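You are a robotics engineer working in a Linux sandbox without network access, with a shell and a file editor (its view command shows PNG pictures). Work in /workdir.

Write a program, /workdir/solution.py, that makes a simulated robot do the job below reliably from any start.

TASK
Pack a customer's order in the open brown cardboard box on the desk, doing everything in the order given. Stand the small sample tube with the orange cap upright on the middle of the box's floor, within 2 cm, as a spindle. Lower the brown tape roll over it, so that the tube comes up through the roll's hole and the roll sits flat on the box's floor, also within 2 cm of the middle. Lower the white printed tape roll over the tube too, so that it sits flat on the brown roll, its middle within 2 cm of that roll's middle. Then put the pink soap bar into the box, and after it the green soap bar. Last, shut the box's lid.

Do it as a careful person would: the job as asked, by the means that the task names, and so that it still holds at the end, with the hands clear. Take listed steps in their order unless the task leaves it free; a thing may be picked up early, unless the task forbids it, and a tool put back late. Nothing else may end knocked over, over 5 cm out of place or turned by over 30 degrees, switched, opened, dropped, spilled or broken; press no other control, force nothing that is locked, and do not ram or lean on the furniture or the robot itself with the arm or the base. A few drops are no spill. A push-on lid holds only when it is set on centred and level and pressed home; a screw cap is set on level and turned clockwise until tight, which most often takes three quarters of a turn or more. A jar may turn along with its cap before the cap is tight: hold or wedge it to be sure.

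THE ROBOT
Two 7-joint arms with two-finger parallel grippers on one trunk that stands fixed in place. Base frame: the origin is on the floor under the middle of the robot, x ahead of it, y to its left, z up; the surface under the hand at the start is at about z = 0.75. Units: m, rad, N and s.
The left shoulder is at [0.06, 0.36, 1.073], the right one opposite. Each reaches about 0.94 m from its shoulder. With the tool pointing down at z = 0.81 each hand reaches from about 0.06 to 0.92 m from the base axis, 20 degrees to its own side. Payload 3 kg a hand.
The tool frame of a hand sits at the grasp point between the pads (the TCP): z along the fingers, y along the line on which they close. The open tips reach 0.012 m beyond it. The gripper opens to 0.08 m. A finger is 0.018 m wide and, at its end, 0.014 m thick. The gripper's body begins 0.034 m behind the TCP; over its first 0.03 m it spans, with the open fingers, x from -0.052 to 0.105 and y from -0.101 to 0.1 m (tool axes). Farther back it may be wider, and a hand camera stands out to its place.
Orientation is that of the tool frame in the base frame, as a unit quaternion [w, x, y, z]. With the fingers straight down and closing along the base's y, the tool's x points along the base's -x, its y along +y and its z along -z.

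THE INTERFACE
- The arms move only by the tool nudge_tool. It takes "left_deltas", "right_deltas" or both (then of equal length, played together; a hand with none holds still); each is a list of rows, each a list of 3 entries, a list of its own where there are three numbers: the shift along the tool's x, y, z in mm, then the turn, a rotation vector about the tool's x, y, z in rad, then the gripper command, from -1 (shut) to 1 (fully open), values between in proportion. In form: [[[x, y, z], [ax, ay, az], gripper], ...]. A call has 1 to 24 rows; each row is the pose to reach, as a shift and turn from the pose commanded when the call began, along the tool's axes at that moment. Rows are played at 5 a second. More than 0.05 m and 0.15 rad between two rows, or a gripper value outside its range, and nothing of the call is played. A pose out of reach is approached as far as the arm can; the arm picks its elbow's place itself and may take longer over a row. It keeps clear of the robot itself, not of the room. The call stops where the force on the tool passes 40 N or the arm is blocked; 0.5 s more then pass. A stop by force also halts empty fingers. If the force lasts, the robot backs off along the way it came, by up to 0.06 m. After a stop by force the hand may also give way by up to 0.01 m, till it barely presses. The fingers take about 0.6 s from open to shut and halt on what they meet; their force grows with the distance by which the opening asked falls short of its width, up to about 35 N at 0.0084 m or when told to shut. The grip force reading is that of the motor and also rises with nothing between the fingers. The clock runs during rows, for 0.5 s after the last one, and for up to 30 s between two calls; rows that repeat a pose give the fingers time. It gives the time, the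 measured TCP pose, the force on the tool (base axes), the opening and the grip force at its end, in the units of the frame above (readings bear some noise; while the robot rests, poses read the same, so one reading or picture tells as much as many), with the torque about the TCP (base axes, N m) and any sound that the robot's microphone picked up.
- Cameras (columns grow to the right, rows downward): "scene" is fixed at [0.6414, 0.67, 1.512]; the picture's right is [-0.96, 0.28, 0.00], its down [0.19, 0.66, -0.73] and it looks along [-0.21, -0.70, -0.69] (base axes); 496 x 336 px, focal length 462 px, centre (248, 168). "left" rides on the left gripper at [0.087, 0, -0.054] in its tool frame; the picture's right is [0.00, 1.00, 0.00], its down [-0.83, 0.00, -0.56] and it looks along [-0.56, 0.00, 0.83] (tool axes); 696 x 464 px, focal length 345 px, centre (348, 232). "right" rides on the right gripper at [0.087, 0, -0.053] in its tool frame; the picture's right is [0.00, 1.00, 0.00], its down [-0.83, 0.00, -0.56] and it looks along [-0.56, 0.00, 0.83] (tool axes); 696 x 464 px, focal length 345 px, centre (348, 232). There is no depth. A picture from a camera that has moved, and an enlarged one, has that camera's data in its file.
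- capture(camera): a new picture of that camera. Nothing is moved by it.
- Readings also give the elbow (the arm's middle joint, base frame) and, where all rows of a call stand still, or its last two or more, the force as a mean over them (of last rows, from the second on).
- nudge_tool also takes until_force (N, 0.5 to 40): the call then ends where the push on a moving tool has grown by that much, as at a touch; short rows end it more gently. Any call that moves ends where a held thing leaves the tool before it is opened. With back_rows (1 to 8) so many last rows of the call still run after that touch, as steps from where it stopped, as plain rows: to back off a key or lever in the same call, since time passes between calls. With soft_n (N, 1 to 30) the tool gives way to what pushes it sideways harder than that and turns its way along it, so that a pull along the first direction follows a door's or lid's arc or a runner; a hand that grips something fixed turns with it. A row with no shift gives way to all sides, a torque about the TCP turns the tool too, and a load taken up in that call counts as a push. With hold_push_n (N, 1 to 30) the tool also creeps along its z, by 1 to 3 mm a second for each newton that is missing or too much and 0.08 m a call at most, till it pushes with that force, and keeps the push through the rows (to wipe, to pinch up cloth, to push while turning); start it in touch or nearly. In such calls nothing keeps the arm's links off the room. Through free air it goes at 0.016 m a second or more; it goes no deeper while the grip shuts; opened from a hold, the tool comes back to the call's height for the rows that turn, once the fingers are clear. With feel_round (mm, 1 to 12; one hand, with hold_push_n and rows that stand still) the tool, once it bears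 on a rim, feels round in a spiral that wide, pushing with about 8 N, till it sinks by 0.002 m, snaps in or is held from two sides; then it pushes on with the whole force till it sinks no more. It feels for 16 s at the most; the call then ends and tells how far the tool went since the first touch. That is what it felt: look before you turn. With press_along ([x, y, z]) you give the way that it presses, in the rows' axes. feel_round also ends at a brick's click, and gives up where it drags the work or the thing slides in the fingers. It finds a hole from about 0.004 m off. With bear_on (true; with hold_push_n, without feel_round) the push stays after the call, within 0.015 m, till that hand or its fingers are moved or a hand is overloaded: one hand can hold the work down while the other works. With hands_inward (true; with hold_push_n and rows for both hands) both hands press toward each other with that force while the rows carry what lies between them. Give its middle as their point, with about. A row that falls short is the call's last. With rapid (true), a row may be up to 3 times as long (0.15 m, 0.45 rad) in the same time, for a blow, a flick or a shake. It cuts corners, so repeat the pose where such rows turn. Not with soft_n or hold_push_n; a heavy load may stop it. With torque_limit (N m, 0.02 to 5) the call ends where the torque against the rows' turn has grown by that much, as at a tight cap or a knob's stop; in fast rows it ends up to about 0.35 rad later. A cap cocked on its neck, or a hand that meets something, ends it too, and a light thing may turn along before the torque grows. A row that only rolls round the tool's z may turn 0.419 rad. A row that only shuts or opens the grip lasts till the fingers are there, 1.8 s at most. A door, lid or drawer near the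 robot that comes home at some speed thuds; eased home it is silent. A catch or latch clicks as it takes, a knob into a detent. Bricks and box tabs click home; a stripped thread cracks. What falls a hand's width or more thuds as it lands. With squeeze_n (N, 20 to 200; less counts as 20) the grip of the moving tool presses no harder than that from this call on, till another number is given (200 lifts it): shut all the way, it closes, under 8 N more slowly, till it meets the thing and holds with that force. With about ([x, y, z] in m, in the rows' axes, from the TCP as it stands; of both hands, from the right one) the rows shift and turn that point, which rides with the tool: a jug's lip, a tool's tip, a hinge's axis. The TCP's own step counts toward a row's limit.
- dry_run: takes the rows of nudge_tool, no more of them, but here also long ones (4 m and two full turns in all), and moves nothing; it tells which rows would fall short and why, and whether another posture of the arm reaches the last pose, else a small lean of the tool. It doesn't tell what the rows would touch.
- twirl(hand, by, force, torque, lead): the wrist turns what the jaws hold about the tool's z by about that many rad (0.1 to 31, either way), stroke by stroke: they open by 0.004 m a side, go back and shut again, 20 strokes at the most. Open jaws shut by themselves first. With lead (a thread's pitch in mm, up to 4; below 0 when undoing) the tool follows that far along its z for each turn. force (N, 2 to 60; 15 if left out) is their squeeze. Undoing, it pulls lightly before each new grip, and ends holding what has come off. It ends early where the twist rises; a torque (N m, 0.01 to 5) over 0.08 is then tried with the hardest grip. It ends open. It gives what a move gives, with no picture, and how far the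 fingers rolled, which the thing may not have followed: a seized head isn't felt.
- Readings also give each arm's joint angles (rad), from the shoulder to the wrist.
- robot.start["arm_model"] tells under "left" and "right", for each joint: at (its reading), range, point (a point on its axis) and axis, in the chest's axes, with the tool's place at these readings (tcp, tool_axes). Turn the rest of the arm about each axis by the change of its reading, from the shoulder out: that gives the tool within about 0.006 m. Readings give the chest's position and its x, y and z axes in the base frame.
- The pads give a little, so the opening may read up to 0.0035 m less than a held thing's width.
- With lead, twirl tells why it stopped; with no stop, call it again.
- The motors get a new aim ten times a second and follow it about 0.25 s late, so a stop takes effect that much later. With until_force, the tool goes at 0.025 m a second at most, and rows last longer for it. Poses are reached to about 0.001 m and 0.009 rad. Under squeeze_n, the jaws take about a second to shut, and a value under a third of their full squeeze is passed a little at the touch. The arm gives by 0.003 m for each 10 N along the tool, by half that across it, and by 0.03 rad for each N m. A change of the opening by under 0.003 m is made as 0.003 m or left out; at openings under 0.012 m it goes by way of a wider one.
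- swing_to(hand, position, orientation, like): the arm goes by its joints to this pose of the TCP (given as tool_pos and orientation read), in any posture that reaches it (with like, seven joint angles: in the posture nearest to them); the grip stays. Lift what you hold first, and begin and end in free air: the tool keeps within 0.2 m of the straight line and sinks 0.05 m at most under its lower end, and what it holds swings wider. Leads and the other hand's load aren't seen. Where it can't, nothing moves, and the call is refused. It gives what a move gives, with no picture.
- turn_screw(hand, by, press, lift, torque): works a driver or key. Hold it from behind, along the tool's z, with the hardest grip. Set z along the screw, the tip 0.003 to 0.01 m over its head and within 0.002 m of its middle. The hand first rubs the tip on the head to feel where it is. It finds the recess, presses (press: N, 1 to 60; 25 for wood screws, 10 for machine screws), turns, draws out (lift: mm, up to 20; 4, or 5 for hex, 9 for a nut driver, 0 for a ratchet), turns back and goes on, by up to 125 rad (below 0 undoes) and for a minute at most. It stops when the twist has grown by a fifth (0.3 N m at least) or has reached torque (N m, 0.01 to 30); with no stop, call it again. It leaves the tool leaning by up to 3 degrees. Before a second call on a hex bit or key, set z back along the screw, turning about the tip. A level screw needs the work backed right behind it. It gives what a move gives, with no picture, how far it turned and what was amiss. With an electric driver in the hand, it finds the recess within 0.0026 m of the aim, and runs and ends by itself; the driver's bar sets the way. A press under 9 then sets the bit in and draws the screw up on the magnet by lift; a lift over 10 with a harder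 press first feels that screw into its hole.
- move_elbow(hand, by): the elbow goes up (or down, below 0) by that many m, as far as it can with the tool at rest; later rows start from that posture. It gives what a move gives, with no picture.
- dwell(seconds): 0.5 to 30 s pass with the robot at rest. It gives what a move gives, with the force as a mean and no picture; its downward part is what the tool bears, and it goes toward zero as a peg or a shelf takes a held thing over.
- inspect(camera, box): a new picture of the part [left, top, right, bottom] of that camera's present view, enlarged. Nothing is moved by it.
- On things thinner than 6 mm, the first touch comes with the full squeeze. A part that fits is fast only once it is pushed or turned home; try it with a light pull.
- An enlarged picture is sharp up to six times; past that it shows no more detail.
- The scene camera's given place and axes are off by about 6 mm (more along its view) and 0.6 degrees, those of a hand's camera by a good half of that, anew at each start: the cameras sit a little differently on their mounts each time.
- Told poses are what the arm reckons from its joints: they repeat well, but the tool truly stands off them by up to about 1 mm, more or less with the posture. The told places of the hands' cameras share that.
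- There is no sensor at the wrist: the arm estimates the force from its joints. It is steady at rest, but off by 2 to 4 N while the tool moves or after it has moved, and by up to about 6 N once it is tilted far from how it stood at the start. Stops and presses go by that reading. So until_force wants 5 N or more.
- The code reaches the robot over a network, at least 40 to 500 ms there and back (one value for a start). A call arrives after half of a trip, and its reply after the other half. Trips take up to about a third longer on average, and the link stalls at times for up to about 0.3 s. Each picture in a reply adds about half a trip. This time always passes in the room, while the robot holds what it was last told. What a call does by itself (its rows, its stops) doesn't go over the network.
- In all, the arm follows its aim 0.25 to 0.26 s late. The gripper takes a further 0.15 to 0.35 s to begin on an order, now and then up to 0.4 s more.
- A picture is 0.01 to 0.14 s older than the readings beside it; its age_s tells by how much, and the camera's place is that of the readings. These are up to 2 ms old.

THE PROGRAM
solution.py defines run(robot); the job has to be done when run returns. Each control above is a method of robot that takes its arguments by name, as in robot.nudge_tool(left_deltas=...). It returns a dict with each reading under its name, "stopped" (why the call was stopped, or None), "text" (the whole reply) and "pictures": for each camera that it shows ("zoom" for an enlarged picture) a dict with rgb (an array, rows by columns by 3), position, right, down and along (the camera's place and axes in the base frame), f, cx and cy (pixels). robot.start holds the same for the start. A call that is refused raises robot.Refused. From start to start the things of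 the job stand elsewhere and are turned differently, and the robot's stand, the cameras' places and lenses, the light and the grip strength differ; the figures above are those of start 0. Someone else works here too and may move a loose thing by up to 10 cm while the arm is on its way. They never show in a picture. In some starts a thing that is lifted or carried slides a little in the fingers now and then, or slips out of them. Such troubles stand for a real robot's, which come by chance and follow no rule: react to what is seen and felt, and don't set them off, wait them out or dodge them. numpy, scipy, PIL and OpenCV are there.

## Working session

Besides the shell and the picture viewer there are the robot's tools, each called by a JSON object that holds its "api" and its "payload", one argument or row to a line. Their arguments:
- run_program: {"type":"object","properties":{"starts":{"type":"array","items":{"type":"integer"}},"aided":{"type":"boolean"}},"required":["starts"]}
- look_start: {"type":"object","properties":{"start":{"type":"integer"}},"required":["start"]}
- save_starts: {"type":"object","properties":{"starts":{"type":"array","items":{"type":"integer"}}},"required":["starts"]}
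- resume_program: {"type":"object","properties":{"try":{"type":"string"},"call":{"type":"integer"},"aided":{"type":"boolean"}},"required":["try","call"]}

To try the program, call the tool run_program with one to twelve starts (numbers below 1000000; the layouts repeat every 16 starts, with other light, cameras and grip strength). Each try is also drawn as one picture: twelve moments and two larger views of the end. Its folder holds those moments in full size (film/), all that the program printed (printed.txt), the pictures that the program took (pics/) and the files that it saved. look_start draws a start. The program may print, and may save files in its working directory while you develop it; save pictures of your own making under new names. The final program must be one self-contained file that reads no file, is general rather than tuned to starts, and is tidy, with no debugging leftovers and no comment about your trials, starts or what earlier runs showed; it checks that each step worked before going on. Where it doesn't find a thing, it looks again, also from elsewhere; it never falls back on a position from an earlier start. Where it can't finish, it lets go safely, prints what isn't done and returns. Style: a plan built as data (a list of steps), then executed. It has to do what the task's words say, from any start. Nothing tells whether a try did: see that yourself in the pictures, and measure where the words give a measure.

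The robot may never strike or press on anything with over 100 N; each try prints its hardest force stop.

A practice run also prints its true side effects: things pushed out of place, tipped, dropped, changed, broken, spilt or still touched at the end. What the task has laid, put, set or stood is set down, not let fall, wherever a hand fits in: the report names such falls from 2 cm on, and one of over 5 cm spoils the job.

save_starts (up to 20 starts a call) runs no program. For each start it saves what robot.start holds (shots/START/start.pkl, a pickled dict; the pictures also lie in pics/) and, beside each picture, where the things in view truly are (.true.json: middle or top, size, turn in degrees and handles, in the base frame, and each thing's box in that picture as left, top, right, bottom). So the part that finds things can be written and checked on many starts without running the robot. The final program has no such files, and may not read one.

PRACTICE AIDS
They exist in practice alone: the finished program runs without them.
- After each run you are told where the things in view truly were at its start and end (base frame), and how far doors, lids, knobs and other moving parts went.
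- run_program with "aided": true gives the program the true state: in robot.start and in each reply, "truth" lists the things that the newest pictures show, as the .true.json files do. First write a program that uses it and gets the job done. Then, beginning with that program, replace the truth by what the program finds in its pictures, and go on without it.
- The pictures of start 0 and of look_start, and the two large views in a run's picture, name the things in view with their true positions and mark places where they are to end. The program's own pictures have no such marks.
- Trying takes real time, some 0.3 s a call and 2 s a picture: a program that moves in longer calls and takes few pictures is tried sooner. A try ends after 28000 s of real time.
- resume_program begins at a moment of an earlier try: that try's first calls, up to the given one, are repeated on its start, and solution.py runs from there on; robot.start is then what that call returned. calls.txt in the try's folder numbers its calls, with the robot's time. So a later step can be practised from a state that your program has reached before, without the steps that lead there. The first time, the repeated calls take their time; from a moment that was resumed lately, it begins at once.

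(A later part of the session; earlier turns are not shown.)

View /workdir/pics/scenes0.png

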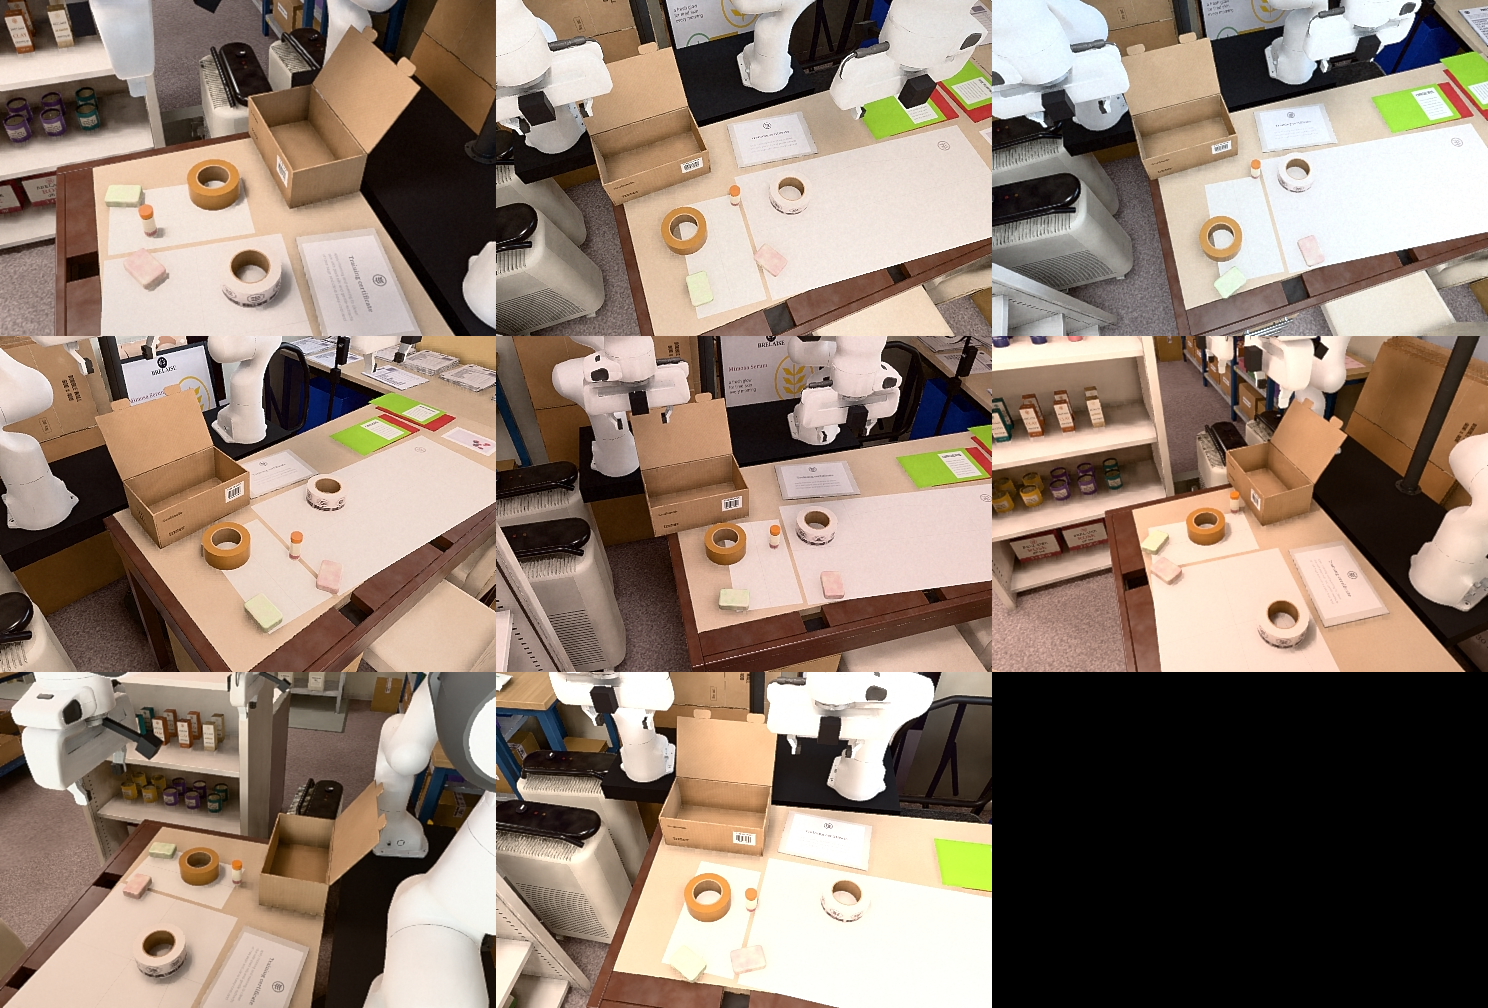

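View /workdir/pics/scenes1.png

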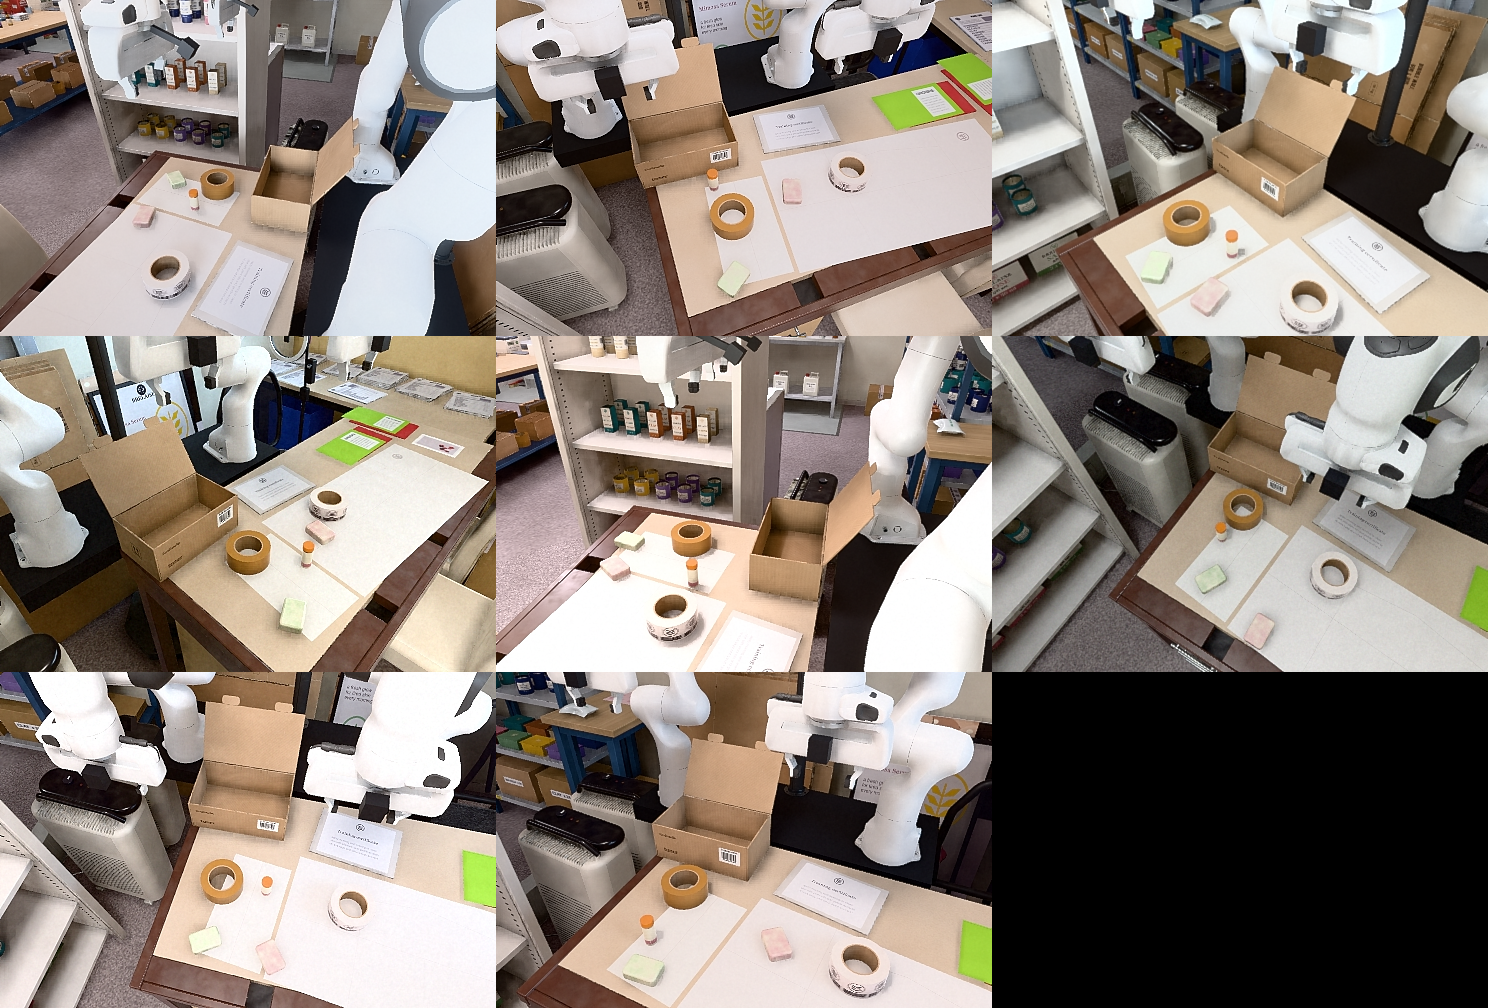

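```bash
mkdir -p /workdir/dev && cd /workdir && cat > dev/lib0.py <<'EOF'
import numpy as np, cv2, pickle, time
from scipy.spatial.transform import Rotation as Rot
DOWN = np.diag([-1.0, 1.0, -1.0])
def ori(yaw=0, tilt=0, roll=0):
    return Rot.from_euler('z', yaw, degrees=True).as_matrix() @ DOWN @ Rot.from_euler('YX', [tilt, roll], degrees=True).as_matrix()
def q2R(q): return Rot.from_quat([q[1], q[2], q[3], q[0]]).as_matrix()
def R2q(R):
    x, y, z, w = Rot.from_matrix(R).as_quat(); return [float(w), float(x), float(y), float(z)]
CAM = np.array([0.087, 0, -0.054])
class Rig:
    def __init__(s, robot):
        s.r = robot; s.last = dict(robot.start); s.grip = {h: min(1, s.last[h+'_grip_width']/0.04-1) for h in ('left','right')}; s.n = 0
    def pose(s, h): return np.array(s.last[h+'_tool_pos']), q2R(s.last[h+'_orientation'])
    def call(s, name, **kw):
        t0 = time.time(); o = getattr(s.r, name)(**kw)
        if 'left_tool_pos' in o or 'right_tool_pos' in o: s.last.update(o)
        s.dt = time.time()-t0
        return o
    def rows(s, h, p, R, step=0.04, turn=0.13):
        p0, R0 = s.pose(h)
        d = R0.T @ (np.asarray(p)-p0); w = Rot.from_matrix(R0.T @ R).as_rotvec()
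        n = max(1, int(np.ceil(max(np.linalg.norm(d)/step, np.linalg.norm(w)/turn))))
        return [[(d*1000*k/n).tolist(), (w*k/n).tolist(), s.grip[h]] for k in range(1, n+1)]
    def go(s, h, p, R=None, step=0.04, turn=0.13, **kw):
        if R is None: R = s.pose(h)[1]
        for _ in range(6):
            rows = s.rows(h, p, R, step, turn)
            o = s.call('nudge_tool', **{h+'_deltas': rows[:24]}, **kw)
            if o['stopped'] or len(rows) <= 24: break
        q, Q = s.pose(h)
        print(h, 'go', np.round(p,4), 'err mm', np.round((q-p)*1000,1), 'deg', round(np.degrees(Rot.from_matrix(Q.T@R).magnitude()),2), 'F', o[h+'_force'], 'w', o[h+'_grip_width'], 'stop', o['stopped'], 't', o['t'], 'pics', list(o.get('pictures',{})), 'real %.1f'%s.dt)
        return o
    def jaws(s, h, w, **kw):
        s.grip[h] = float(np.clip(w/0.04-1, -1, 1))
        o = s.call('nudge_tool', **{h+'_deltas': [[[0,0,0],[0,0,0],s.grip[h]]]*2}, **kw)
        print(h, 'jaws', w, '->', o[h+'_grip_width'], o[h+'_gripper_force'], 'F', o[h+'_force'], o['stopped'])
        return o
    def snap(s, cam, name, box=None):
        o = s.call('capture', camera=cam) if box is None else s.call('inspect', camera=cam, box=box)
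        p = o['pictures'][cam if box is None else 'zoom']
        pickle.dump({'pic': p, 'state': {k: v for k, v in s.last.items() if k not in ('pictures',)}}, open(name+'.pkl', 'wb'))
        cv2.imwrite(name+'.png', p['rgb'][..., ::-1]); print('snap', name, p['rgb'].shape, 'real %.1f'%s.dt)
        return p
    def camto(s, h, c, R): return s.go(h, np.array(c) - R @ CAM, R)
EOF
cat dev/lib0.py > solution.py; cat >> solution.py <<'EOF'
def run(robot):
    g = Rig(robot)
    print(robot.start.get('truth'))
    o = g.go('left', [0.55, 0.33, 1.2], ori(0, 0))
    print(o['text']); print(list(o))
    g.camto('right', [0.36, -0.09, 1.2], ori(0, 34))
    g.snap('right', 'e_box')
    g.camto('right', [0.60, 0.02, 1.15], ori(0, 34))
    g.snap('right', 'e_things')
    g.snap('right', 'e_things_z', [250, 200, 500, 400])
    # right hand seen from the left camera
    g.go('right', [0.5, -0.1, 1.0], ori(0, 0))
    g.jaws('right', 0.02)
    g.camto('left', [0.5, 0.25, 1.04], ori(-90, -56))
    g.snap('left', 'e_hand_side')
    g.snap('left', 'e_hand_side_z', [198, 132, 498, 332])
    g.go('right', [0.5, -0.1, 1.0], ori(-90, 0))
    g.snap('left', 'e_hand_a')
    g.snap('left', 'e_hand_a_z', [198, 132, 498, 332])
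    print(g.call('dry_run', right_deltas=g.rows('right', [0.288,-0.098,0.80], ori(0,25), 1, 1))['text'])
EOF
```

```text
(no output)
```

{"api": "run_program", "payload": {
  "starts": [0],
  "aided": true
}}

```text
start 0: the program ran to its end; ended at 21 s after 15 calls; force stops 0; side effects: none; picture: runs/002_start0/film.png
truly, at the start (base frame, m): emulsion sample tube middle [0.667, 0.027, 0.788], turned 167.0 degrees; toner box top [0.288, -0.098, 0.754], turned 92.0 degrees; brown tape roll middle [0.513, -0.053, 0.774], turned -69.0 degrees; printed tape roll middle [0.502, 0.195, 0.774], turned 122.0 degrees; unstamped soap bar middle [0.69, 0.119, 0.762], turned 119.0 degrees; toner box middle [0.288, -0.098, 0.806], turned 92.0 degrees; unstamped soap bar middle [0.71, -0.086, 0.762], turned 162.0 degrees; toner box lid middle [0.157, -0.102, 0.94], turned to 120.0 degrees (shut 0.0, open 130.0)
truly, at the end (base frame, m): emulsion sample tube middle [0.667, 0.027, 0.788], turned 167.0 degrees; toner box top [0.288, -0.098, 0.754], turned 92.0 degrees; brown tape roll middle [0.513, -0.053, 0.774], turned -69.0 degrees; printed tape roll middle [0.502, 0.195, 0.774], turned 122.0 degrees; unstamped soap bar middle [0.69, 0.119, 0.762], turned 119.0 degrees; toner box middle [0.288, -0.098, 0.806], turned 92.0 degrees; unstamped soap bar middle [0.71, -0.086, 0.762], turned 162.0 degrees; toner box lid middle [0.157, -0.102, 0.94], turned to 120.0 degrees (shut 0.0, open 130.0); wrapping paper offcut middle [0.6, -0.012, 0.75], its own corners [[0.741, -0.111, 0.75], [0.757, 0.058, 0.75], [0.459, 0.087, 0.75], [0.443, -0.082, 0.75]], 100% lying open; certificate holder middle [0.318, 0.26, 0.752], turned 82.0 degrees
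truly, parts that move: toner box lid turns from 0 (shut) to 130 (open) degrees: 120 at the start, 120 to 120 on the way, 120 at the end
 -0.102, 0.94], 'handles': [[0.107, -0.024, 1.023]], 'moves': 'turns', 'axis': [0.03, -1.0, 0.0], 'pivot': [0.203, -0.101, 0.863], 'now': 120.0, 'shut_open': [0.0, 130.0]}]
left go [0.55 0.33 1.2 ] err mm [-0.3  0.1 -0.1] deg 0.16 F [1.6, -0.6, -0.6] w 0.08 stop None t 1.6 pics [] real 4.5
t: 1.6
left_tool_pos: [0.5497, 0.3301, 1.1999]
left_orientation: [0.001, 0.0, 1.0, -0.001]
left_force: [1.6, -0.6, -0.6]
left_wrist_torque: [0.07, 0.18, 0.0]
left_grip_width: 0.08
left_gripper_force: 0.0
left_joint angles: [0.112, -0.227, -0.047, 1.99, -0.009, 1.375, 0.068]
left_elbow: [0.07, 0.363, 1.399]
right_tool_pos: [0.4902, -0.185, 1.2008]
right_orientation: [-0.001, 0.002, 1.0, 0.0]
right_force: [-0.3, -0.7, 0.5]
right_wrist_torque: [0.11, -0.08, -0.04]
right_grip_width: 0.08
right_gripper_force: 0.2
right_joint angles: [0.185, -0.309, 0.175, 2.063, 0.054, 1.384, 0.344]
right_elbow: [0.0391, -0.3489, 1.399]
left joints allow a turn about the tool's z of: [3.84, -2.094]
chest position: [0.0001, -0.0004, 1.0731]
chest axes: [[1.0, 0.0001, -0.0001], [-0.0001, 1.0, 0.0002], [0.0001, -0.0002, 1.0]]
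['stopped', 'text', 't', 'left_tool_pos', 'left_orientation', 'left_force', 'left_wrist_torque', 'left_grip_width', 'left_gripper_force', 'left_joint angles', 'left_elbow', 'right_tool_pos', 'right_orientation', 'right_force', 'right_wrist_torque', 'right_grip_width', 'right_gripper_force', 'right_joint angles', 'right_elbow', "left joints allow a turn about the tool's z of", 'chest position', 'chest axes', 'truth', 'pictures']
right go [ 0.4019 -0.09    1.1066] err mm [-1.   0.  -0.4] deg 0.18 F [2.6, -1.7, -0.7] w 0.08 stop None t 3.2 pics [] real 3.9
snap e_box (464, 696, 3) real 1.4
right go [0.6419 0.02   1.0566] err mm [-24.7 -11.9   4.6] deg 0.12 F [2.1, -2.0, -0.6] w 0.08 stop None t 5.9 pics [] real 6.2
snap e_things (464, 696, 3) real 1.1
snap e_things_z (464, 696, 3) real 1.1
right go [ 0.5 -0.1  1. ] err mm [ 0.5  1.2 -0.2] deg 0.28 F [1.5, -0.4, -0.3] w 0.08 stop None t 9.2 pics [] real 6.3
right jaws 0.02 -> 0.0198 0.0 F [0.2, 0.9, -1.1] None
left go [0.5    0.1566 1.0819] err mm [0.4 0.1 0.7] deg 0.18 F [-2.6, 3.6, 0.3] w 0.08 stop None t 14.9 pics [] real 8.6
snap e_hand_side (464, 696, 3) real 2.0
snap e_hand_side_z (464, 696, 3) real 2.1
right go [ 0.5 -0.1  1. ] err mm [-0.2 -0.5  0. ] deg 0.48 F [-0.8, -1.0, -1.5] w 0.0198 stop None t 20.2 pics [] real 13.5
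snap e_hand_a (464, 696, 3) real 1.3
snap e_hand_a_z (464, 696, 3) real 1.3
every row is in reach
```

```bash
cd /workdir; find runs/002_start0 | head -60; cat runs/002_start0/calls.txt | cut -c1-150
```

```text
runs/002_start0
runs/002_start0/e_things.pkl
runs/002_start0/film
runs/002_start0/film/01_0s.png
runs/002_start0/film/03_6s.png
runs/002_start0/film/09_20s.png
runs/002_start0/film/06_12s.png
runs/002_start0/film/08_20s.png
runs/002_start0/film/02_6s.png
runs/002_start0/film/04_6s.png
runs/002_start0/film/07_20s.png
runs/002_start0/film/00_0s.png
runs/002_start0/film/10_21s.png
runs/002_start0/film/11_21s.png
runs/002_start0/film/05_12s.png
runs/002_start0/calls.txt
runs/002_start0/solution.py
runs/002_start0/e_things_z.pkl
runs/002_start0/e_hand_a_z.pkl
runs/002_start0/e_hand_side.png
runs/002_start0/e_box.png
runs/002_start0/e_hand_a.pkl
runs/002_start0/e_things.png
runs/002_start0/e_hand_side_z.png
runs/002_start0/e_box.pkl
runs/002_start0/e_things_z.png
runs/002_start0/printed.txt
runs/002_start0/e_hand_a.png
runs/002_start0/e_hand_side_z.pkl
runs/002_start0/pics
runs/002_start0/pics/007_zoom.json
runs/002_start0/pics/013_zoom.json
runs/002_start0/pics/000_scene.png
runs/002_start0/pics/017_zoom.json
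runs/002_start0/pics/000_left.json
runs/002_start0/pics/016_left.json
runs/002_start0/pics/003_right.png
runs/002_start0/pics/000_left.png
runs/002_start0/pics/000_scene.json
runs/002_start0/pics/007_zoom.png
runs/002_start0/pics/012_left.png
runs/002_start0/pics/000_right.png
runs/002_start0/pics/006_right.json
runs/002_start0/pics/013_zoom.png
runs/002_start0/pics/012_left.json
runs/002_start0/pics/006_right.png
runs/002_start0/pics/003_right.json
runs/002_start0/pics/017_zoom.png
runs/002_start0/pics/016_left.png
runs/002_start0/pics/000_right.json
runs/002_start0/e_hand_side.pkl
runs/002_start0/e_hand_a_z.png
runs/002_start0/film.png
1 1.6 s nudge_tool
2 3.2 s nudge_tool
3 3.3 s capture
4 5.9 s nudge_tool
5 6.0 s capture
6 6.2 s inspect
7 9.2 s nudge_tool
8 11.5 s nudge_tool
9 14.9 s nudge_tool
10 15.1 s capture
11 15.3 s inspect
12 20.2 s nudge_tool
13 20.4 s capture
14 20.6 s inspect
15 20.8 s dry_run
```

```bash
cd /workdir; cat > dev/mont.py <<'EOF'
import sys, cv2, numpy as np
out, cols, scale = sys.argv[1], int(sys.argv[2]), float(sys.argv[3])
ims = [cv2.imread(f) for f in sys.argv[4:]]
ims = [cv2.resize(i, None, fx=scale, fy=scale, interpolation=cv2.INTER_AREA if scale<1 else cv2.INTER_CUBIC) if scale!=1 else i for i in ims]
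H = max(i.shape[0] for i in ims); W = max(i.shape[1] for i in ims)
rows = (len(ims)+cols-1)//cols
M = np.zeros((rows*H, cols*W, 3), np.uint8)
for k, i in enumerate(ims): M[k//cols*H:k//cols*H+i.shape[0], k%cols*W:k%cols*W+i.shape[1]] = i
cv2.imwrite(out, M)
EOF
cd runs/002_start0; python3 ../../dev/mont.py ../../pics/m.png 2 1 e_box.png e_things.png e_things_z.png e_hand_side_z.png e_hand_a.png e_hand_a_z.png
```

```text
(no output)
```

View /workdir/pics/m.png

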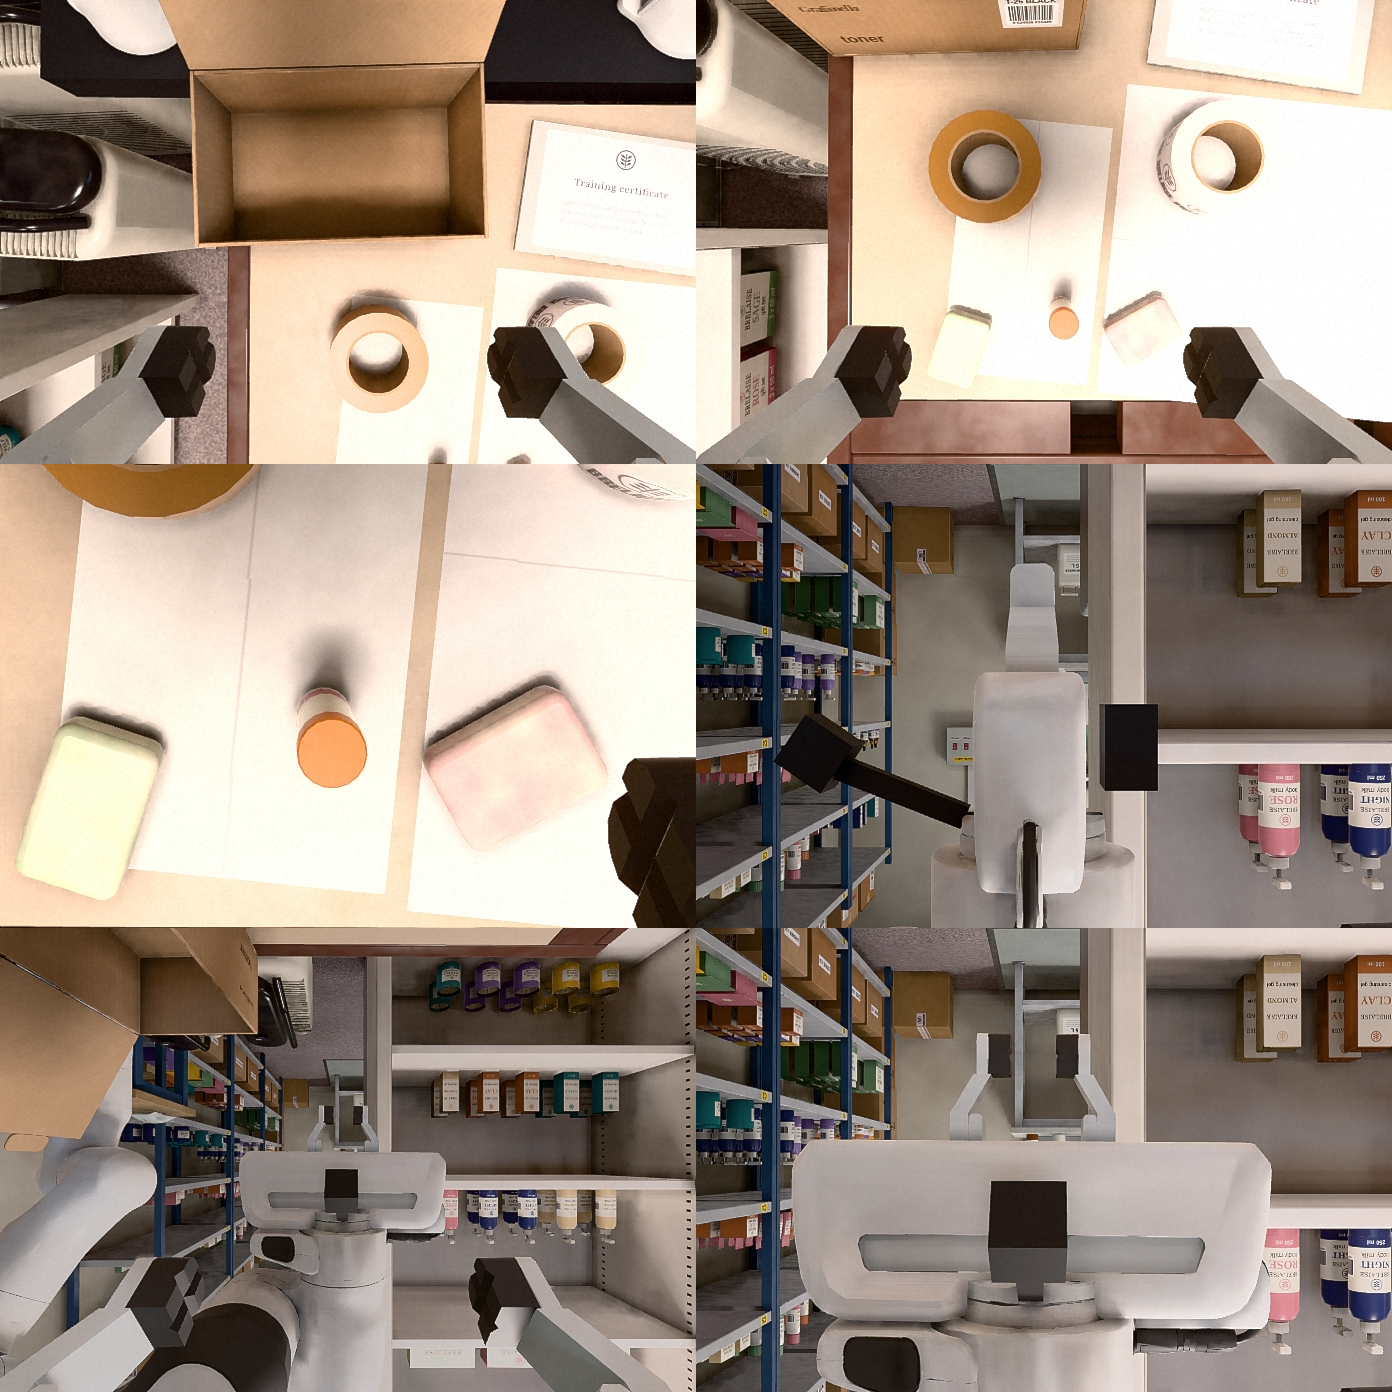

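```bash
cd /workdir; cat dev/lib0.py > solution.py; cat >> solution.py <<'EOF'
def find(g, name):
    return [t for t in g.last['truth'] if t['name']==name and 'centre' in t][0]
def run(robot):
    g = Rig(robot)
    g.go('left', [0.55, 0.33, 1.2], ori(0, 0))
    g.jaws('right', 0.015)
    c = np.array(find(g, 'brown tape roll')['centre'])
    g.camto('right', [c[0], c[1], 1.0], ori(0, 34))
    g.snap('right', 'e_roll', [198, 132, 498, 332])
    top = 0.798
    g.go('right', [c[0], c[1], 0.85], ori(0, 0))
    for depth in (0.005, 0.012, 0.018, 0.026):
        g.go('right', [c[0], c[1], top+0.012-depth], ori(0, 0), step=0.02)
        print('depth', depth)
        g.jaws('right', 0.055)
        g.jaws('right', 0.015)
    g.go('right', [c[0], c[1], 0.82], ori(0, 15), step=0.02)
    g.go('right', [c[0], c[1], top-0.002], ori(0, 15), step=0.02)
    g.jaws('right', 0.055)
    g.go('right', [c[0], c[1], 0.90], ori(0, 15), step=0.02)
    g.snap('right', 'e_held')
    print(find(g, 'brown tape roll'))
    g.go('right', [c[0], c[1]+0.1, 0.95], ori(0, 15), step=0.04)
    g.go('right', [c[0], c[1], 0.90], ori(0, 15), step=0.04)
    g.snap('scene', 'e_held_s')
    print(find(g, 'brown tape roll'))
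    g.go('right', [c[0], c[1], top-0.002], ori(0, 15), step=0.02)
    g.jaws('right', 0.015)
    g.go('right', [c[0], c[1], 0.95], ori(0, 15))
EOF
```

```text
(no output)
```

{"api": "run_program", "payload": {
  "starts": [0],
  "aided": true
}}

```text
start 0: the program ran to its end; ended at 59 s after 28 calls; force stops 0; side effects: none; picture: runs/003_start0/film.png
truly, at the start (base frame, m): emulsion sample tube middle [0.667, 0.027, 0.788], turned 167.0 degrees; toner box top [0.288, -0.098, 0.754], turned 92.0 degrees; brown tape roll middle [0.513, -0.053, 0.774], turned -69.0 degrees; printed tape roll middle [0.502, 0.195, 0.774], turned 122.0 degrees; unstamped soap bar middle [0.69, 0.119, 0.762], turned 119.0 degrees; toner box middle [0.288, -0.098, 0.806], turned 92.0 degrees; unstamped soap bar middle [0.71, -0.086, 0.762], turned 162.0 degrees; toner box lid middle [0.157, -0.102, 0.94], turned to 120.0 degrees (shut 0.0, open 130.0)
truly, at the end (base frame, m): emulsion sample tube middle [0.667, 0.027, 0.788], turned 167.0 degrees; toner box top [0.288, -0.098, 0.754], turned 92.0 degrees; brown tape roll middle [0.513, -0.053, 0.774], turned -67.0 degrees; printed tape roll middle [0.502, 0.195, 0.774], turned 122.0 degrees; unstamped soap bar middle [0.69, 0.119, 0.762], turned 119.0 degrees; toner box middle [0.288, -0.098, 0.806], turned 92.0 degrees; unstamped soap bar middle [0.71, -0.086, 0.762], turned 162.0 degrees; toner box lid middle [0.157, -0.102, 0.94], turned to 120.0 degrees (shut 0.0, open 130.0); wrapping paper offcut middle [0.6, -0.012, 0.75], its own corners [[0.741, -0.111, 0.75], [0.757, 0.058, 0.75], [0.459, 0.087, 0.75], [0.443, -0.082, 0.75]], 100% lying open; certificate holder middle [0.318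, 0.26, 0.752], turned 82.0 degrees
truly, parts that move: toner box lid turns from 0 (shut) to 130 (open) degrees: 120 at the start, 120 to 120 on the way, 120 at the end
 real 1.5
right go [ 0.513 -0.053  0.85 ] err mm [0.2 0.1 0.8] deg 0.16 F [1.4, -0.3, -0.3] w 0.0149 stop None t 7.8 pics [] real 4.7
right go [ 0.513 -0.053  0.805] err mm [ 0.  -0.1 -0.6] deg 0.16 F [0.6, -1.0, -0.1] w 0.0149 stop None t 9.0 pics [] real 2.7
depth 0.005
right jaws 0.055 -> 0.0436 0.0 F [0.6, -1.4, -0.6] None
right jaws 0.015 -> 0.0146 0.0 F [0.6, -1.4, -0.5] None
right go [ 0.513 -0.053  0.798] err mm [ 0.6 -0.3  0.7] deg 0.11 F [-0.7, -0.5, -0.2] w 0.0146 stop None t 17.3 pics [] real 2.1
depth 0.012
right jaws 0.055 -> 0.0436 0.2 F [0.0, 0.0, 1.0] None
right jaws 0.015 -> 0.0149 0.0 F [-0.3, 1.7, -0.4] None
right go [ 0.513 -0.053  0.792] err mm [-0.7  0.2 -0.4] deg 0.23 F [-0.7, -1.5, 1.0] w 0.0149 stop None t 25.3 pics [] real 2.0
depth 0.018
right jaws 0.055 -> 0.0436 0.1 F [0.5, 0.6, 1.8] None
right jaws 0.015 -> 0.0146 0.0 F [0.0, -0.3, -0.7] None
right go [ 0.513 -0.053  0.784] err mm [0.2 0.  0.4] deg 0.26 F [1.1, 0.2, 0.8] w 0.0146 stop None t 33.8 pics [] real 2.0
depth 0.026
right jaws 0.055 -> 0.0294 0.0 F [-0.1, 0.7, 3.9] None
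right jaws 0.015 -> 0.0154 0.1 F [-0.9, -0.6, 1.0] None
right go [ 0.513 -0.053  0.82 ] err mm [0.6 0.  0.1] deg 0.13 F [-0.3, -0.7, -1.0] w 0.0154 stop None t 42.4 pics [] real 3.2
right go [ 0.513 -0.053  0.796] err mm [-0.1 -0.1  0.2] deg 0.13 F [1.0, -1.8, 1.2] w 0.0154 stop None t 43.4 pics [] real 2.5
right jaws 0.055 -> 0.0435 0.0 F [1.0, -1.7, 1.2] None
right go [ 0.513 -0.053  0.9  ] err mm [ 0.5  0.1 -0.7] deg 0.13 F [0.7, -1.1, -2.9] w 0.0435 stop None t 51.0 pics [] real 7.6
snap e_held (464, 696, 3) real 1.2
{'name': 'brown tape roll', 'centre': [0.513, -0.052, 0.877], 'size': [0.116, 0.116, 0.048], 'yaw': -68.0, 'tilt': 0, 'foot_top_z': [0.853, 0.901]}
right go [0.513 0.047 0.95 ] err mm [-0.9 -0.4 -0.3] deg 0.35 F [1.2, -0.7, -3.0] w 0.0435 stop None t 52.4 pics [] real 4.2
right go [ 0.513 -0.053  0.9  ] err mm [ 0.6  1.  -0.6] deg 0.49 F [-0.4, 0.0, -1.3] w 0.0435 stop None t 53.7 pics [] real 4.2
snap e_held_s (336, 496, 3) real 0.8
{'name': 'brown tape roll', 'centre': [0.513, -0.052, 0.877], 'size': [0.116, 0.116, 0.048], 'yaw': -68.0, 'tilt': 0, 'foot_top_z': [0.853, 0.902]}
right go [ 0.513 -0.053  0.796] err mm [-0.5 -0.4  0.6] deg 0.39 F [1.3, -0.7, -1.1] w 0.0435 stop None t 55.7 pics [] real 6.2
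right jaws 0.015 -> 0.0155 0.1 F [1.2, -1.3, -0.9] None
right go [ 0.513 -0.053  0.95 ] err mm [-0.7  0.3  0.2] deg 0.37 F [1.9, 1.2, -1.8] w 0.0155 stop None t 58.9 pics [] real 3.1
```

```bash
cd /workdir; d=$(ls -d runs/* | tail -1); cut -c1-220 $d/printed.txt; cd $d; python3 ../../dev/mont.py ../../pics/m.png 3 0.7 e_roll.png e_held.png e_held_s.png
```

```text
left go [0.55 0.33 1.2 ] err mm [-0.3  0.1 -0.1] deg 0.16 F [1.6, -0.6, -0.6] w 0.08 stop None t 1.6 pics [] real 4.4
right jaws 0.015 -> 0.0149 0.1 F [0.4, 0.4, 0.9] None
right go [ 0.5549 -0.053   0.9066] err mm [-0.3  0.3 -0.2] deg 0.03 F [0.4, -2.4, -1.4] w 0.0149 stop None t 5.8 pics [] real 6.2
snap e_roll (464, 696, 3) real 1.5
right go [ 0.513 -0.053  0.85 ] err mm [0.2 0.1 0.8] deg 0.16 F [1.4, -0.3, -0.3] w 0.0149 stop None t 7.8 pics [] real 4.7
right go [ 0.513 -0.053  0.805] err mm [ 0.  -0.1 -0.6] deg 0.16 F [0.6, -1.0, -0.1] w 0.0149 stop None t 9.0 pics [] real 2.7
depth 0.005
right jaws 0.055 -> 0.0436 0.0 F [0.6, -1.4, -0.6] None
right jaws 0.015 -> 0.0146 0.0 F [0.6, -1.4, -0.5] None
right go [ 0.513 -0.053  0.798] err mm [ 0.6 -0.3  0.7] deg 0.11 F [-0.7, -0.5, -0.2] w 0.0146 stop None t 17.3 pics [] real 2.1
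depth 0.012
right jaws 0.055 -> 0.0436 0.2 F [0.0, 0.0, 1.0] None
right jaws 0.015 -> 0.0149 0.0 F [-0.3, 1.7, -0.4] None
right go [ 0.513 -0.053  0.792] err mm [-0.7  0.2 -0.4] deg 0.23 F [-0.7, -1.5, 1.0] w 0.0149 stop None t 25.3 pics [] real 2.0
depth 0.018
right jaws 0.055 -> 0.0436 0.1 F [0.5, 0.6, 1.8] None
right jaws 0.015 -> 0.0146 0.0 F [0.0, -0.3, -0.7] None
right go [ 0.513 -0.053  0.784] err mm [0.2 0.  0.4] deg 0.26 F [1.1, 0.2, 0.8] w 0.0146 stop None t 33.8 pics [] real 2.0
depth 0.026
right jaws 0.055 -> 0.0294 0.0 F [-0.1, 0.7, 3.9] None
right jaws 0.015 -> 0.0154 0.1 F [-0.9, -0.6, 1.0] None
right go [ 0.513 -0.053  0.82 ] err mm [0.6 0.  0.1] deg 0.13 F [-0.3, -0.7, -1.0] w 0.0154 stop None t 42.4 pics [] real 3.2
right go [ 0.513 -0.053  0.796] err mm [-0.1 -0.1  0.2] deg 0.13 F [1.0, -1.8, 1.2] w 0.0154 stop None t 43.4 pics [] real 2.5
right jaws 0.055 -> 0.0435 0.0 F [1.0, -1.7, 1.2] None
right go [ 0.513 -0.053  0.9  ] err mm [ 0.5  0.1 -0.7] deg 0.13 F [0.7, -1.1, -2.9] w 0.0435 stop None t 51.0 pics [] real 7.6
snap e_held (464, 696, 3) real 1.2
{'name': 'brown tape roll', 'centre': [0.513, -0.052, 0.877], 'size': [0.116, 0.116, 0.048], 'yaw': -68.0, 'tilt': 0, 'foot_top_z': [0.853, 0.901]}
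right go [0.513 0.047 0.95 ] err mm [-0.9 -0.4 -0.3] deg 0.35 F [1.2, -0.7, -3.0] w 0.0435 stop None t 52.4 pics [] real 4.2
right go [ 0.513 -0.053  0.9  ] err mm [ 0.6  1.  -0.6] deg 0.49 F [-0.4, 0.0, -1.3] w 0.0435 stop None t 53.7 pics [] real 4.2
snap e_held_s (336, 496, 3) real 0.8
{'name': 'brown tape roll', 'centre': [0.513, -0.052, 0.877], 'size': [0.116, 0.116, 0.048], 'yaw': -68.0, 'tilt': 0, 'foot_top_z': [0.853, 0.902]}
right go [ 0.513 -0.053  0.796] err mm [-0.5 -0.4  0.6] deg 0.39 F [1.3, -0.7, -1.1] w 0.0435 stop None t 55.7 pics [] real 6.2
right jaws 0.015 -> 0.0155 0.1 F [1.2, -1.3, -0.9] None
right go [ 0.513 -0.053  0.95 ] err mm [-0.7  0.3  0.2] deg 0.37 F [1.9, 1.2, -1.8] w 0.0155 stop None t 58.9 pics [] real 3.1
```

View /workdir/pics/m.png

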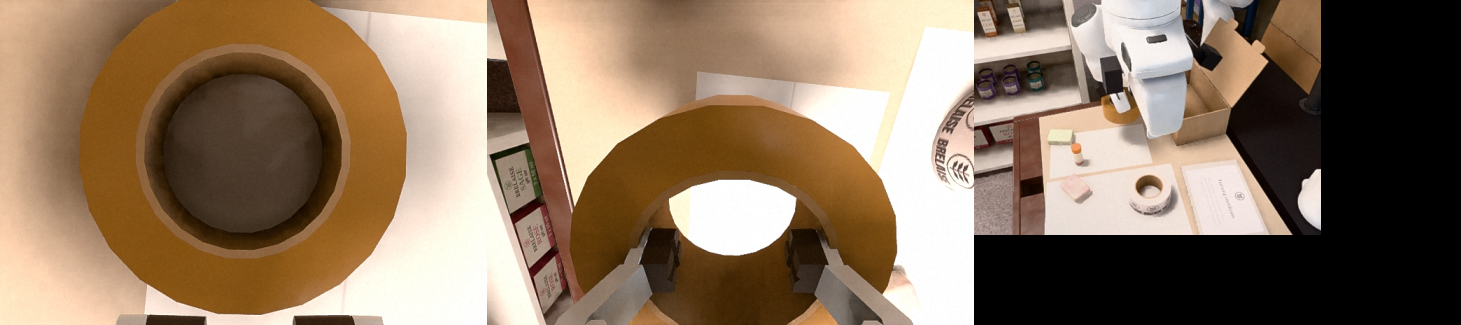

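```bash
cd /workdir; cat > dev/lib1.py <<'EOF'
import numpy as np, cv2, pickle, time
from scipy.spatial.transform import Rotation as Rot
DOWN = np.diag([-1.0, 1.0, -1.0])
def ori(yaw=0, tilt=0, roll=0):
    return Rot.from_euler('z', yaw, degrees=True).as_matrix() @ DOWN @ Rot.from_euler('YX', [tilt, roll], degrees=True).as_matrix()
def q2R(q): return Rot.from_quat([q[1], q[2], q[3], q[0]]).as_matrix()
CAM = np.array([0.087, 0, -0.054])
SH = {'left': np.array([0.06, 0.36]), 'right': np.array([0.06, -0.36])}
def az(h, p): d = np.array(p[:2])-SH[h]; return np.degrees(np.arctan2(d[1], d[0]))
def wrap(a, c=0, per=360): return (a-c+per/2) % per - per/2 + c
def u(yaw): return np.array([np.cos(np.radians(yaw)), np.sin(np.radians(yaw)), 0])
class Rig:
    def __init__(s, robot):
        s.r = robot; s.last = dict(robot.start); s.grip = {h: min(1, s.last[h+'_grip_width']/0.04-1) for h in ('left','right')}
    def pose(s, h): return np.array(s.last[h+'_tool_pos']), q2R(s.last[h+'_orientation'])
    def six(s, h):
        p, R = s.pose(h)
        y, t, r = Rot.from_matrix(R @ np.eye(3)).as_euler('ZYX', degrees=True) if False else (0,0,0)
        a = Rot.from_matrix(DOWN @ R).as_euler('ZYX', degrees=True)
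        yaw = wrap(-a[0], az(h, p) + (45 if h == 'right' else -45))
        return np.array([*p, yaw, a[1], a[2]])
    def call(s, name, **kw):
        t0 = time.time(); o = getattr(s.r, name)(**kw)
        if 'left_tool_pos' in o or 'right_tool_pos' in o: s.last.update(o)
        s.dt = time.time()-t0
        return o
    def path(s, h, ways, step, turn):
        a = s.six(h); out = []
        for b in ways:
            b = np.array(list(b)+[0]*(6-len(b)), float)
            n = max(1, int(np.ceil(max(np.linalg.norm(b[:3]-a[:3])/step, np.radians(np.linalg.norm(b[3:]-a[3:]))/turn))))
            out += [a+(b-a)*k/n for k in range(1, n+1)]; a = b
        return out
    def rows(s, h, path):
        p0, R0 = s.pose(h)
        return [[(R0.T@(w[:3]-p0)*1000).tolist(), Rot.from_matrix(R0.T@ori(*w[3:])).as_rotvec().tolist(), s.grip[h]] for w in path]
    def go(s, h, *ways, step=0.04, turn=0.135, **kw):
        path = s.path(h, ways, step, turn)
        n = int(np.ceil(len(path)/22)); 
        for part in np.array_split(np.array(path), n):
            o = s.call('nudge_tool', **{h+'_deltas': s.rows(h, part)}, **kw)
            if o['stopped']: break
        q = s.six(h)
        print(h[0], 'go', np.round(path[-1],3), 'err', np.round((q-path[-1])*[1e3,1e3,1e3,1,1,1],1), 'F', o[h+'_force'], 'w', o[h+'_grip_width'], 'q', np.round(o[h+'_joint angles'],1), o['stopped'] or '', 't', o['t'])
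        extra = [l for l in o['text'].split('\n') if not l.startswith(('left_','right_','chest','t:')) and 'joints allow' not in l]
        if extra: print('    ', extra)
        return o
    def jaws(s, h, w, **kw):
        s.grip[h] = float(np.clip(w/0.04-1, -1, 1))
        o = s.call('nudge_tool', **{h+'_deltas': [[[0,0,0],[0,0,0],s.grip[h]]]}, **kw)
        print(h[0], 'jaws', w, '->', o[h+'_grip_width'], o[h+'_gripper_force'], 'F', o[h+'_force'], o['stopped'] or '', 't', o['t'])
        return o
    def snap(s, cam, name, box=None):
        o = s.call('capture', camera=cam) if box is None else s.call('inspect', camera=cam, box=box)
        p = o['pictures'][cam if box is None else 'zoom']
        s.last['truth'] = o.get('truth', s.last.get('truth'))
        pickle.dump({'pic': p, 'state': {k: v for k, v in s.last.items() if k not in ('pictures',)}}, open(name+'.pkl', 'wb'))
        cv2.imwrite(name+'.png', p['rgb'][..., ::-1])
        return p
    def find(s, name): return [t for t in s.last['truth'] if t['name']==name and 'centre' in t]
    def show(s, name):
        for t in s.find(name): print('   TRUTH', name, {k: t[k] for k in ('centre','yaw','tilt','now') if k in t})
EOF
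cat > dev/t1.py <<'EOF'
def run(robot):
    g = Rig(robot)
    box = g.find('toner box')[0]; B = np.array(box['centre']); by = box['yaw']-90
    g.go('left', [0.5, 0.40, 1.15, 0, 0])
    h = 'right'
    c = g.find('emulsion sample tube')[0]['centre']
    g.jaws(h, 0.06, squeeze_n=25)
    g.go(h, [c[0], c[1], 0.88, by, 15]); g.snap(h, 'a_tube_above')
    g.go(h, [c[0], c[1], 0.815, by, 15], step=0.02)
    g.jaws(h, 0)
    g.go(h, [c[0], c[1], 0.96, by, 15]); g.snap(h, 'a_tube_held')
    g.go(h, [B[0], B[1], 0.96, by, 15], [B[0], B[1], 0.83, by, 15]); g.snap(h, 'a_tube_box')
    g.go(h, [B[0], B[1], 0.815, by, 15], step=0.004, until_force=5)
    g.jaws(h, 0.05)
    g.go(h, [B[0], B[1], 0.95, by, 15]); g.snap(h, 'a_tube_done'); g.show('emulsion sample tube')
    c = g.find('brown tape roll')[0]['centre']
    g.jaws(h, 0.02, squeeze_n=200)
    g.go(h, [c[0], c[1], 0.95, by, 15], [c[0], c[1], 0.83, by, 15])
    g.go(h, [c[0], c[1], 0.797, by, 15], step=0.02)
    g.jaws(h, 0.06)
    g.go(h, [c[0], c[1], 0.93, by, 15], [B[0], B[1], 0.93, by, 15]); g.snap(h, 'a_roll_above'); g.show('brown tape roll')
    g.go(h, [B[0], B[1], 0.875, by, 15]); g.snap(h, 'a_roll_mid')
    g.go(h, [B[0], B[1], 0.81, by, 15], step=0.015)
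    g.go(h, [B[0], B[1], 0.797, by, 15], step=0.004, until_force=6); g.snap(h, 'a_roll_down')
    g.jaws(h, 0.037)
    g.go(h, [B[0], B[1], 0.95, by, 15]); g.snap(h, 'a_roll_done'); g.show('emulsion sample tube'); g.show('brown tape roll')
    g.go(h, [0.45, -0.33, 1.1, 0, 0])
    h = 'left'
    c = g.find('printed tape roll')[0]['centre']
    g.jaws(h, 0.02)
    g.go(h, [c[0], c[1], 0.83, by, 15]); g.snap(h, 'a_white_above')
    g.go(h, [c[0], c[1], 0.797, by, 15], step=0.02)
    g.jaws(h, 0.06)
    g.go(h, [c[0], c[1], 0.93, by, 15], [B[0], B[1], 0.93, by, 15]); g.snap(h, 'a_white_box')
    g.go(h, [B[0], B[1], 0.86, by, 15], step=0.02)
    g.go(h, [B[0], B[1], 0.845, by, 15], step=0.004, until_force=6)
    g.jaws(h, 0.035)
    g.go(h, [B[0], B[1], 0.97, by, 15]); g.snap(h, 'a_white_done'); g.show('emulsion sample tube'); g.show('printed tape roll')
    soaps = sorted(g.find('unstamped soap bar'), key=lambda t: -t['centre'][1])
    for h, t, S, side in (('left', soaps[0], [0.56, 0.25], 1), ('right', soaps[1], [0.59, -0.05], -1)):
        c = np.array(t['centre']); yaw = wrap(t['yaw'], az(h, c) - 60*side, 180)
        G = c + u(yaw)*0.026
        g.jaws(h, 0.08)
        g.go(h, [G[0], G[1], 0.97, yaw, 0], [G[0], G[1], 0.84, yaw, 0]); g.snap(h, f'a_soap_{h}_above')
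        g.go(h, [G[0], G[1], 0.766, yaw, 0], step=0.02)
        g.jaws(h, 0)
        sy = az(h, S) - 90*side
        g.go(h, [G[0], G[1], 0.80, yaw, 0], [*S, 0.80, sy, 0], [*S, 0.775, sy, 0])
        g.go(h, [*S, 0.766, sy, 0], step=0.01)
        g.jaws(h, 0.07)
        g.go(h, [*S, 0.768, sy, 42]); g.snap(h, f'a_soap_{h}_45')
        g.jaws(h, 0)
        g.go(h, [*S, 0.80, sy, 42], [*S, 0.83, sy, -20], [*S, 0.83, sy, -48]); g.snap(h, f'a_soap_{h}_m45'); g.show('unstamped soap bar')
        g.go(h, [*S, 0.808, sy, -48], step=0.004, until_force=5)
        g.jaws(h, 0.07)
        S2 = np.array([*S, 0]) - u(sy)*0.006
        g.go(h, [*S2[:2], 0.825, sy, 0]); g.snap(h, f'a_soap_{h}_stand'); g.show('unstamped soap bar')
        g.jaws(h, 0)
        P = B + u(by+90)*0.098*side + u(by)*0.018
        g.go(h, [*S2[:2], 0.97, sy, 0], [*P[:2], 0.97, by-90*side, 0]); g.snap(h, f'a_soap_{h}_box')
        g.go(h, [*P[:2], 0.845, by-90*side, 0], step=0.025)
        g.go(h, [*P[:2], 0.825, by-90*side, 0], step=0.004, until_force=5); g.snap('scene', f'a_soap_{h}_in'); g.show('unstamped soap bar')
        g.jaws(h, 0.06)
        g.go(h, [*P[:2], 0.97, by-90*side, 0]); g.snap(h, f'a_soap_{h}_done'); g.show('unstamped soap bar')
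        g.go(h, [0.45, 0.35*side, 1.1, 0, 0])
EOF
cat dev/lib1.py dev/t1.py > solution.py
```

```text
(no output)
```

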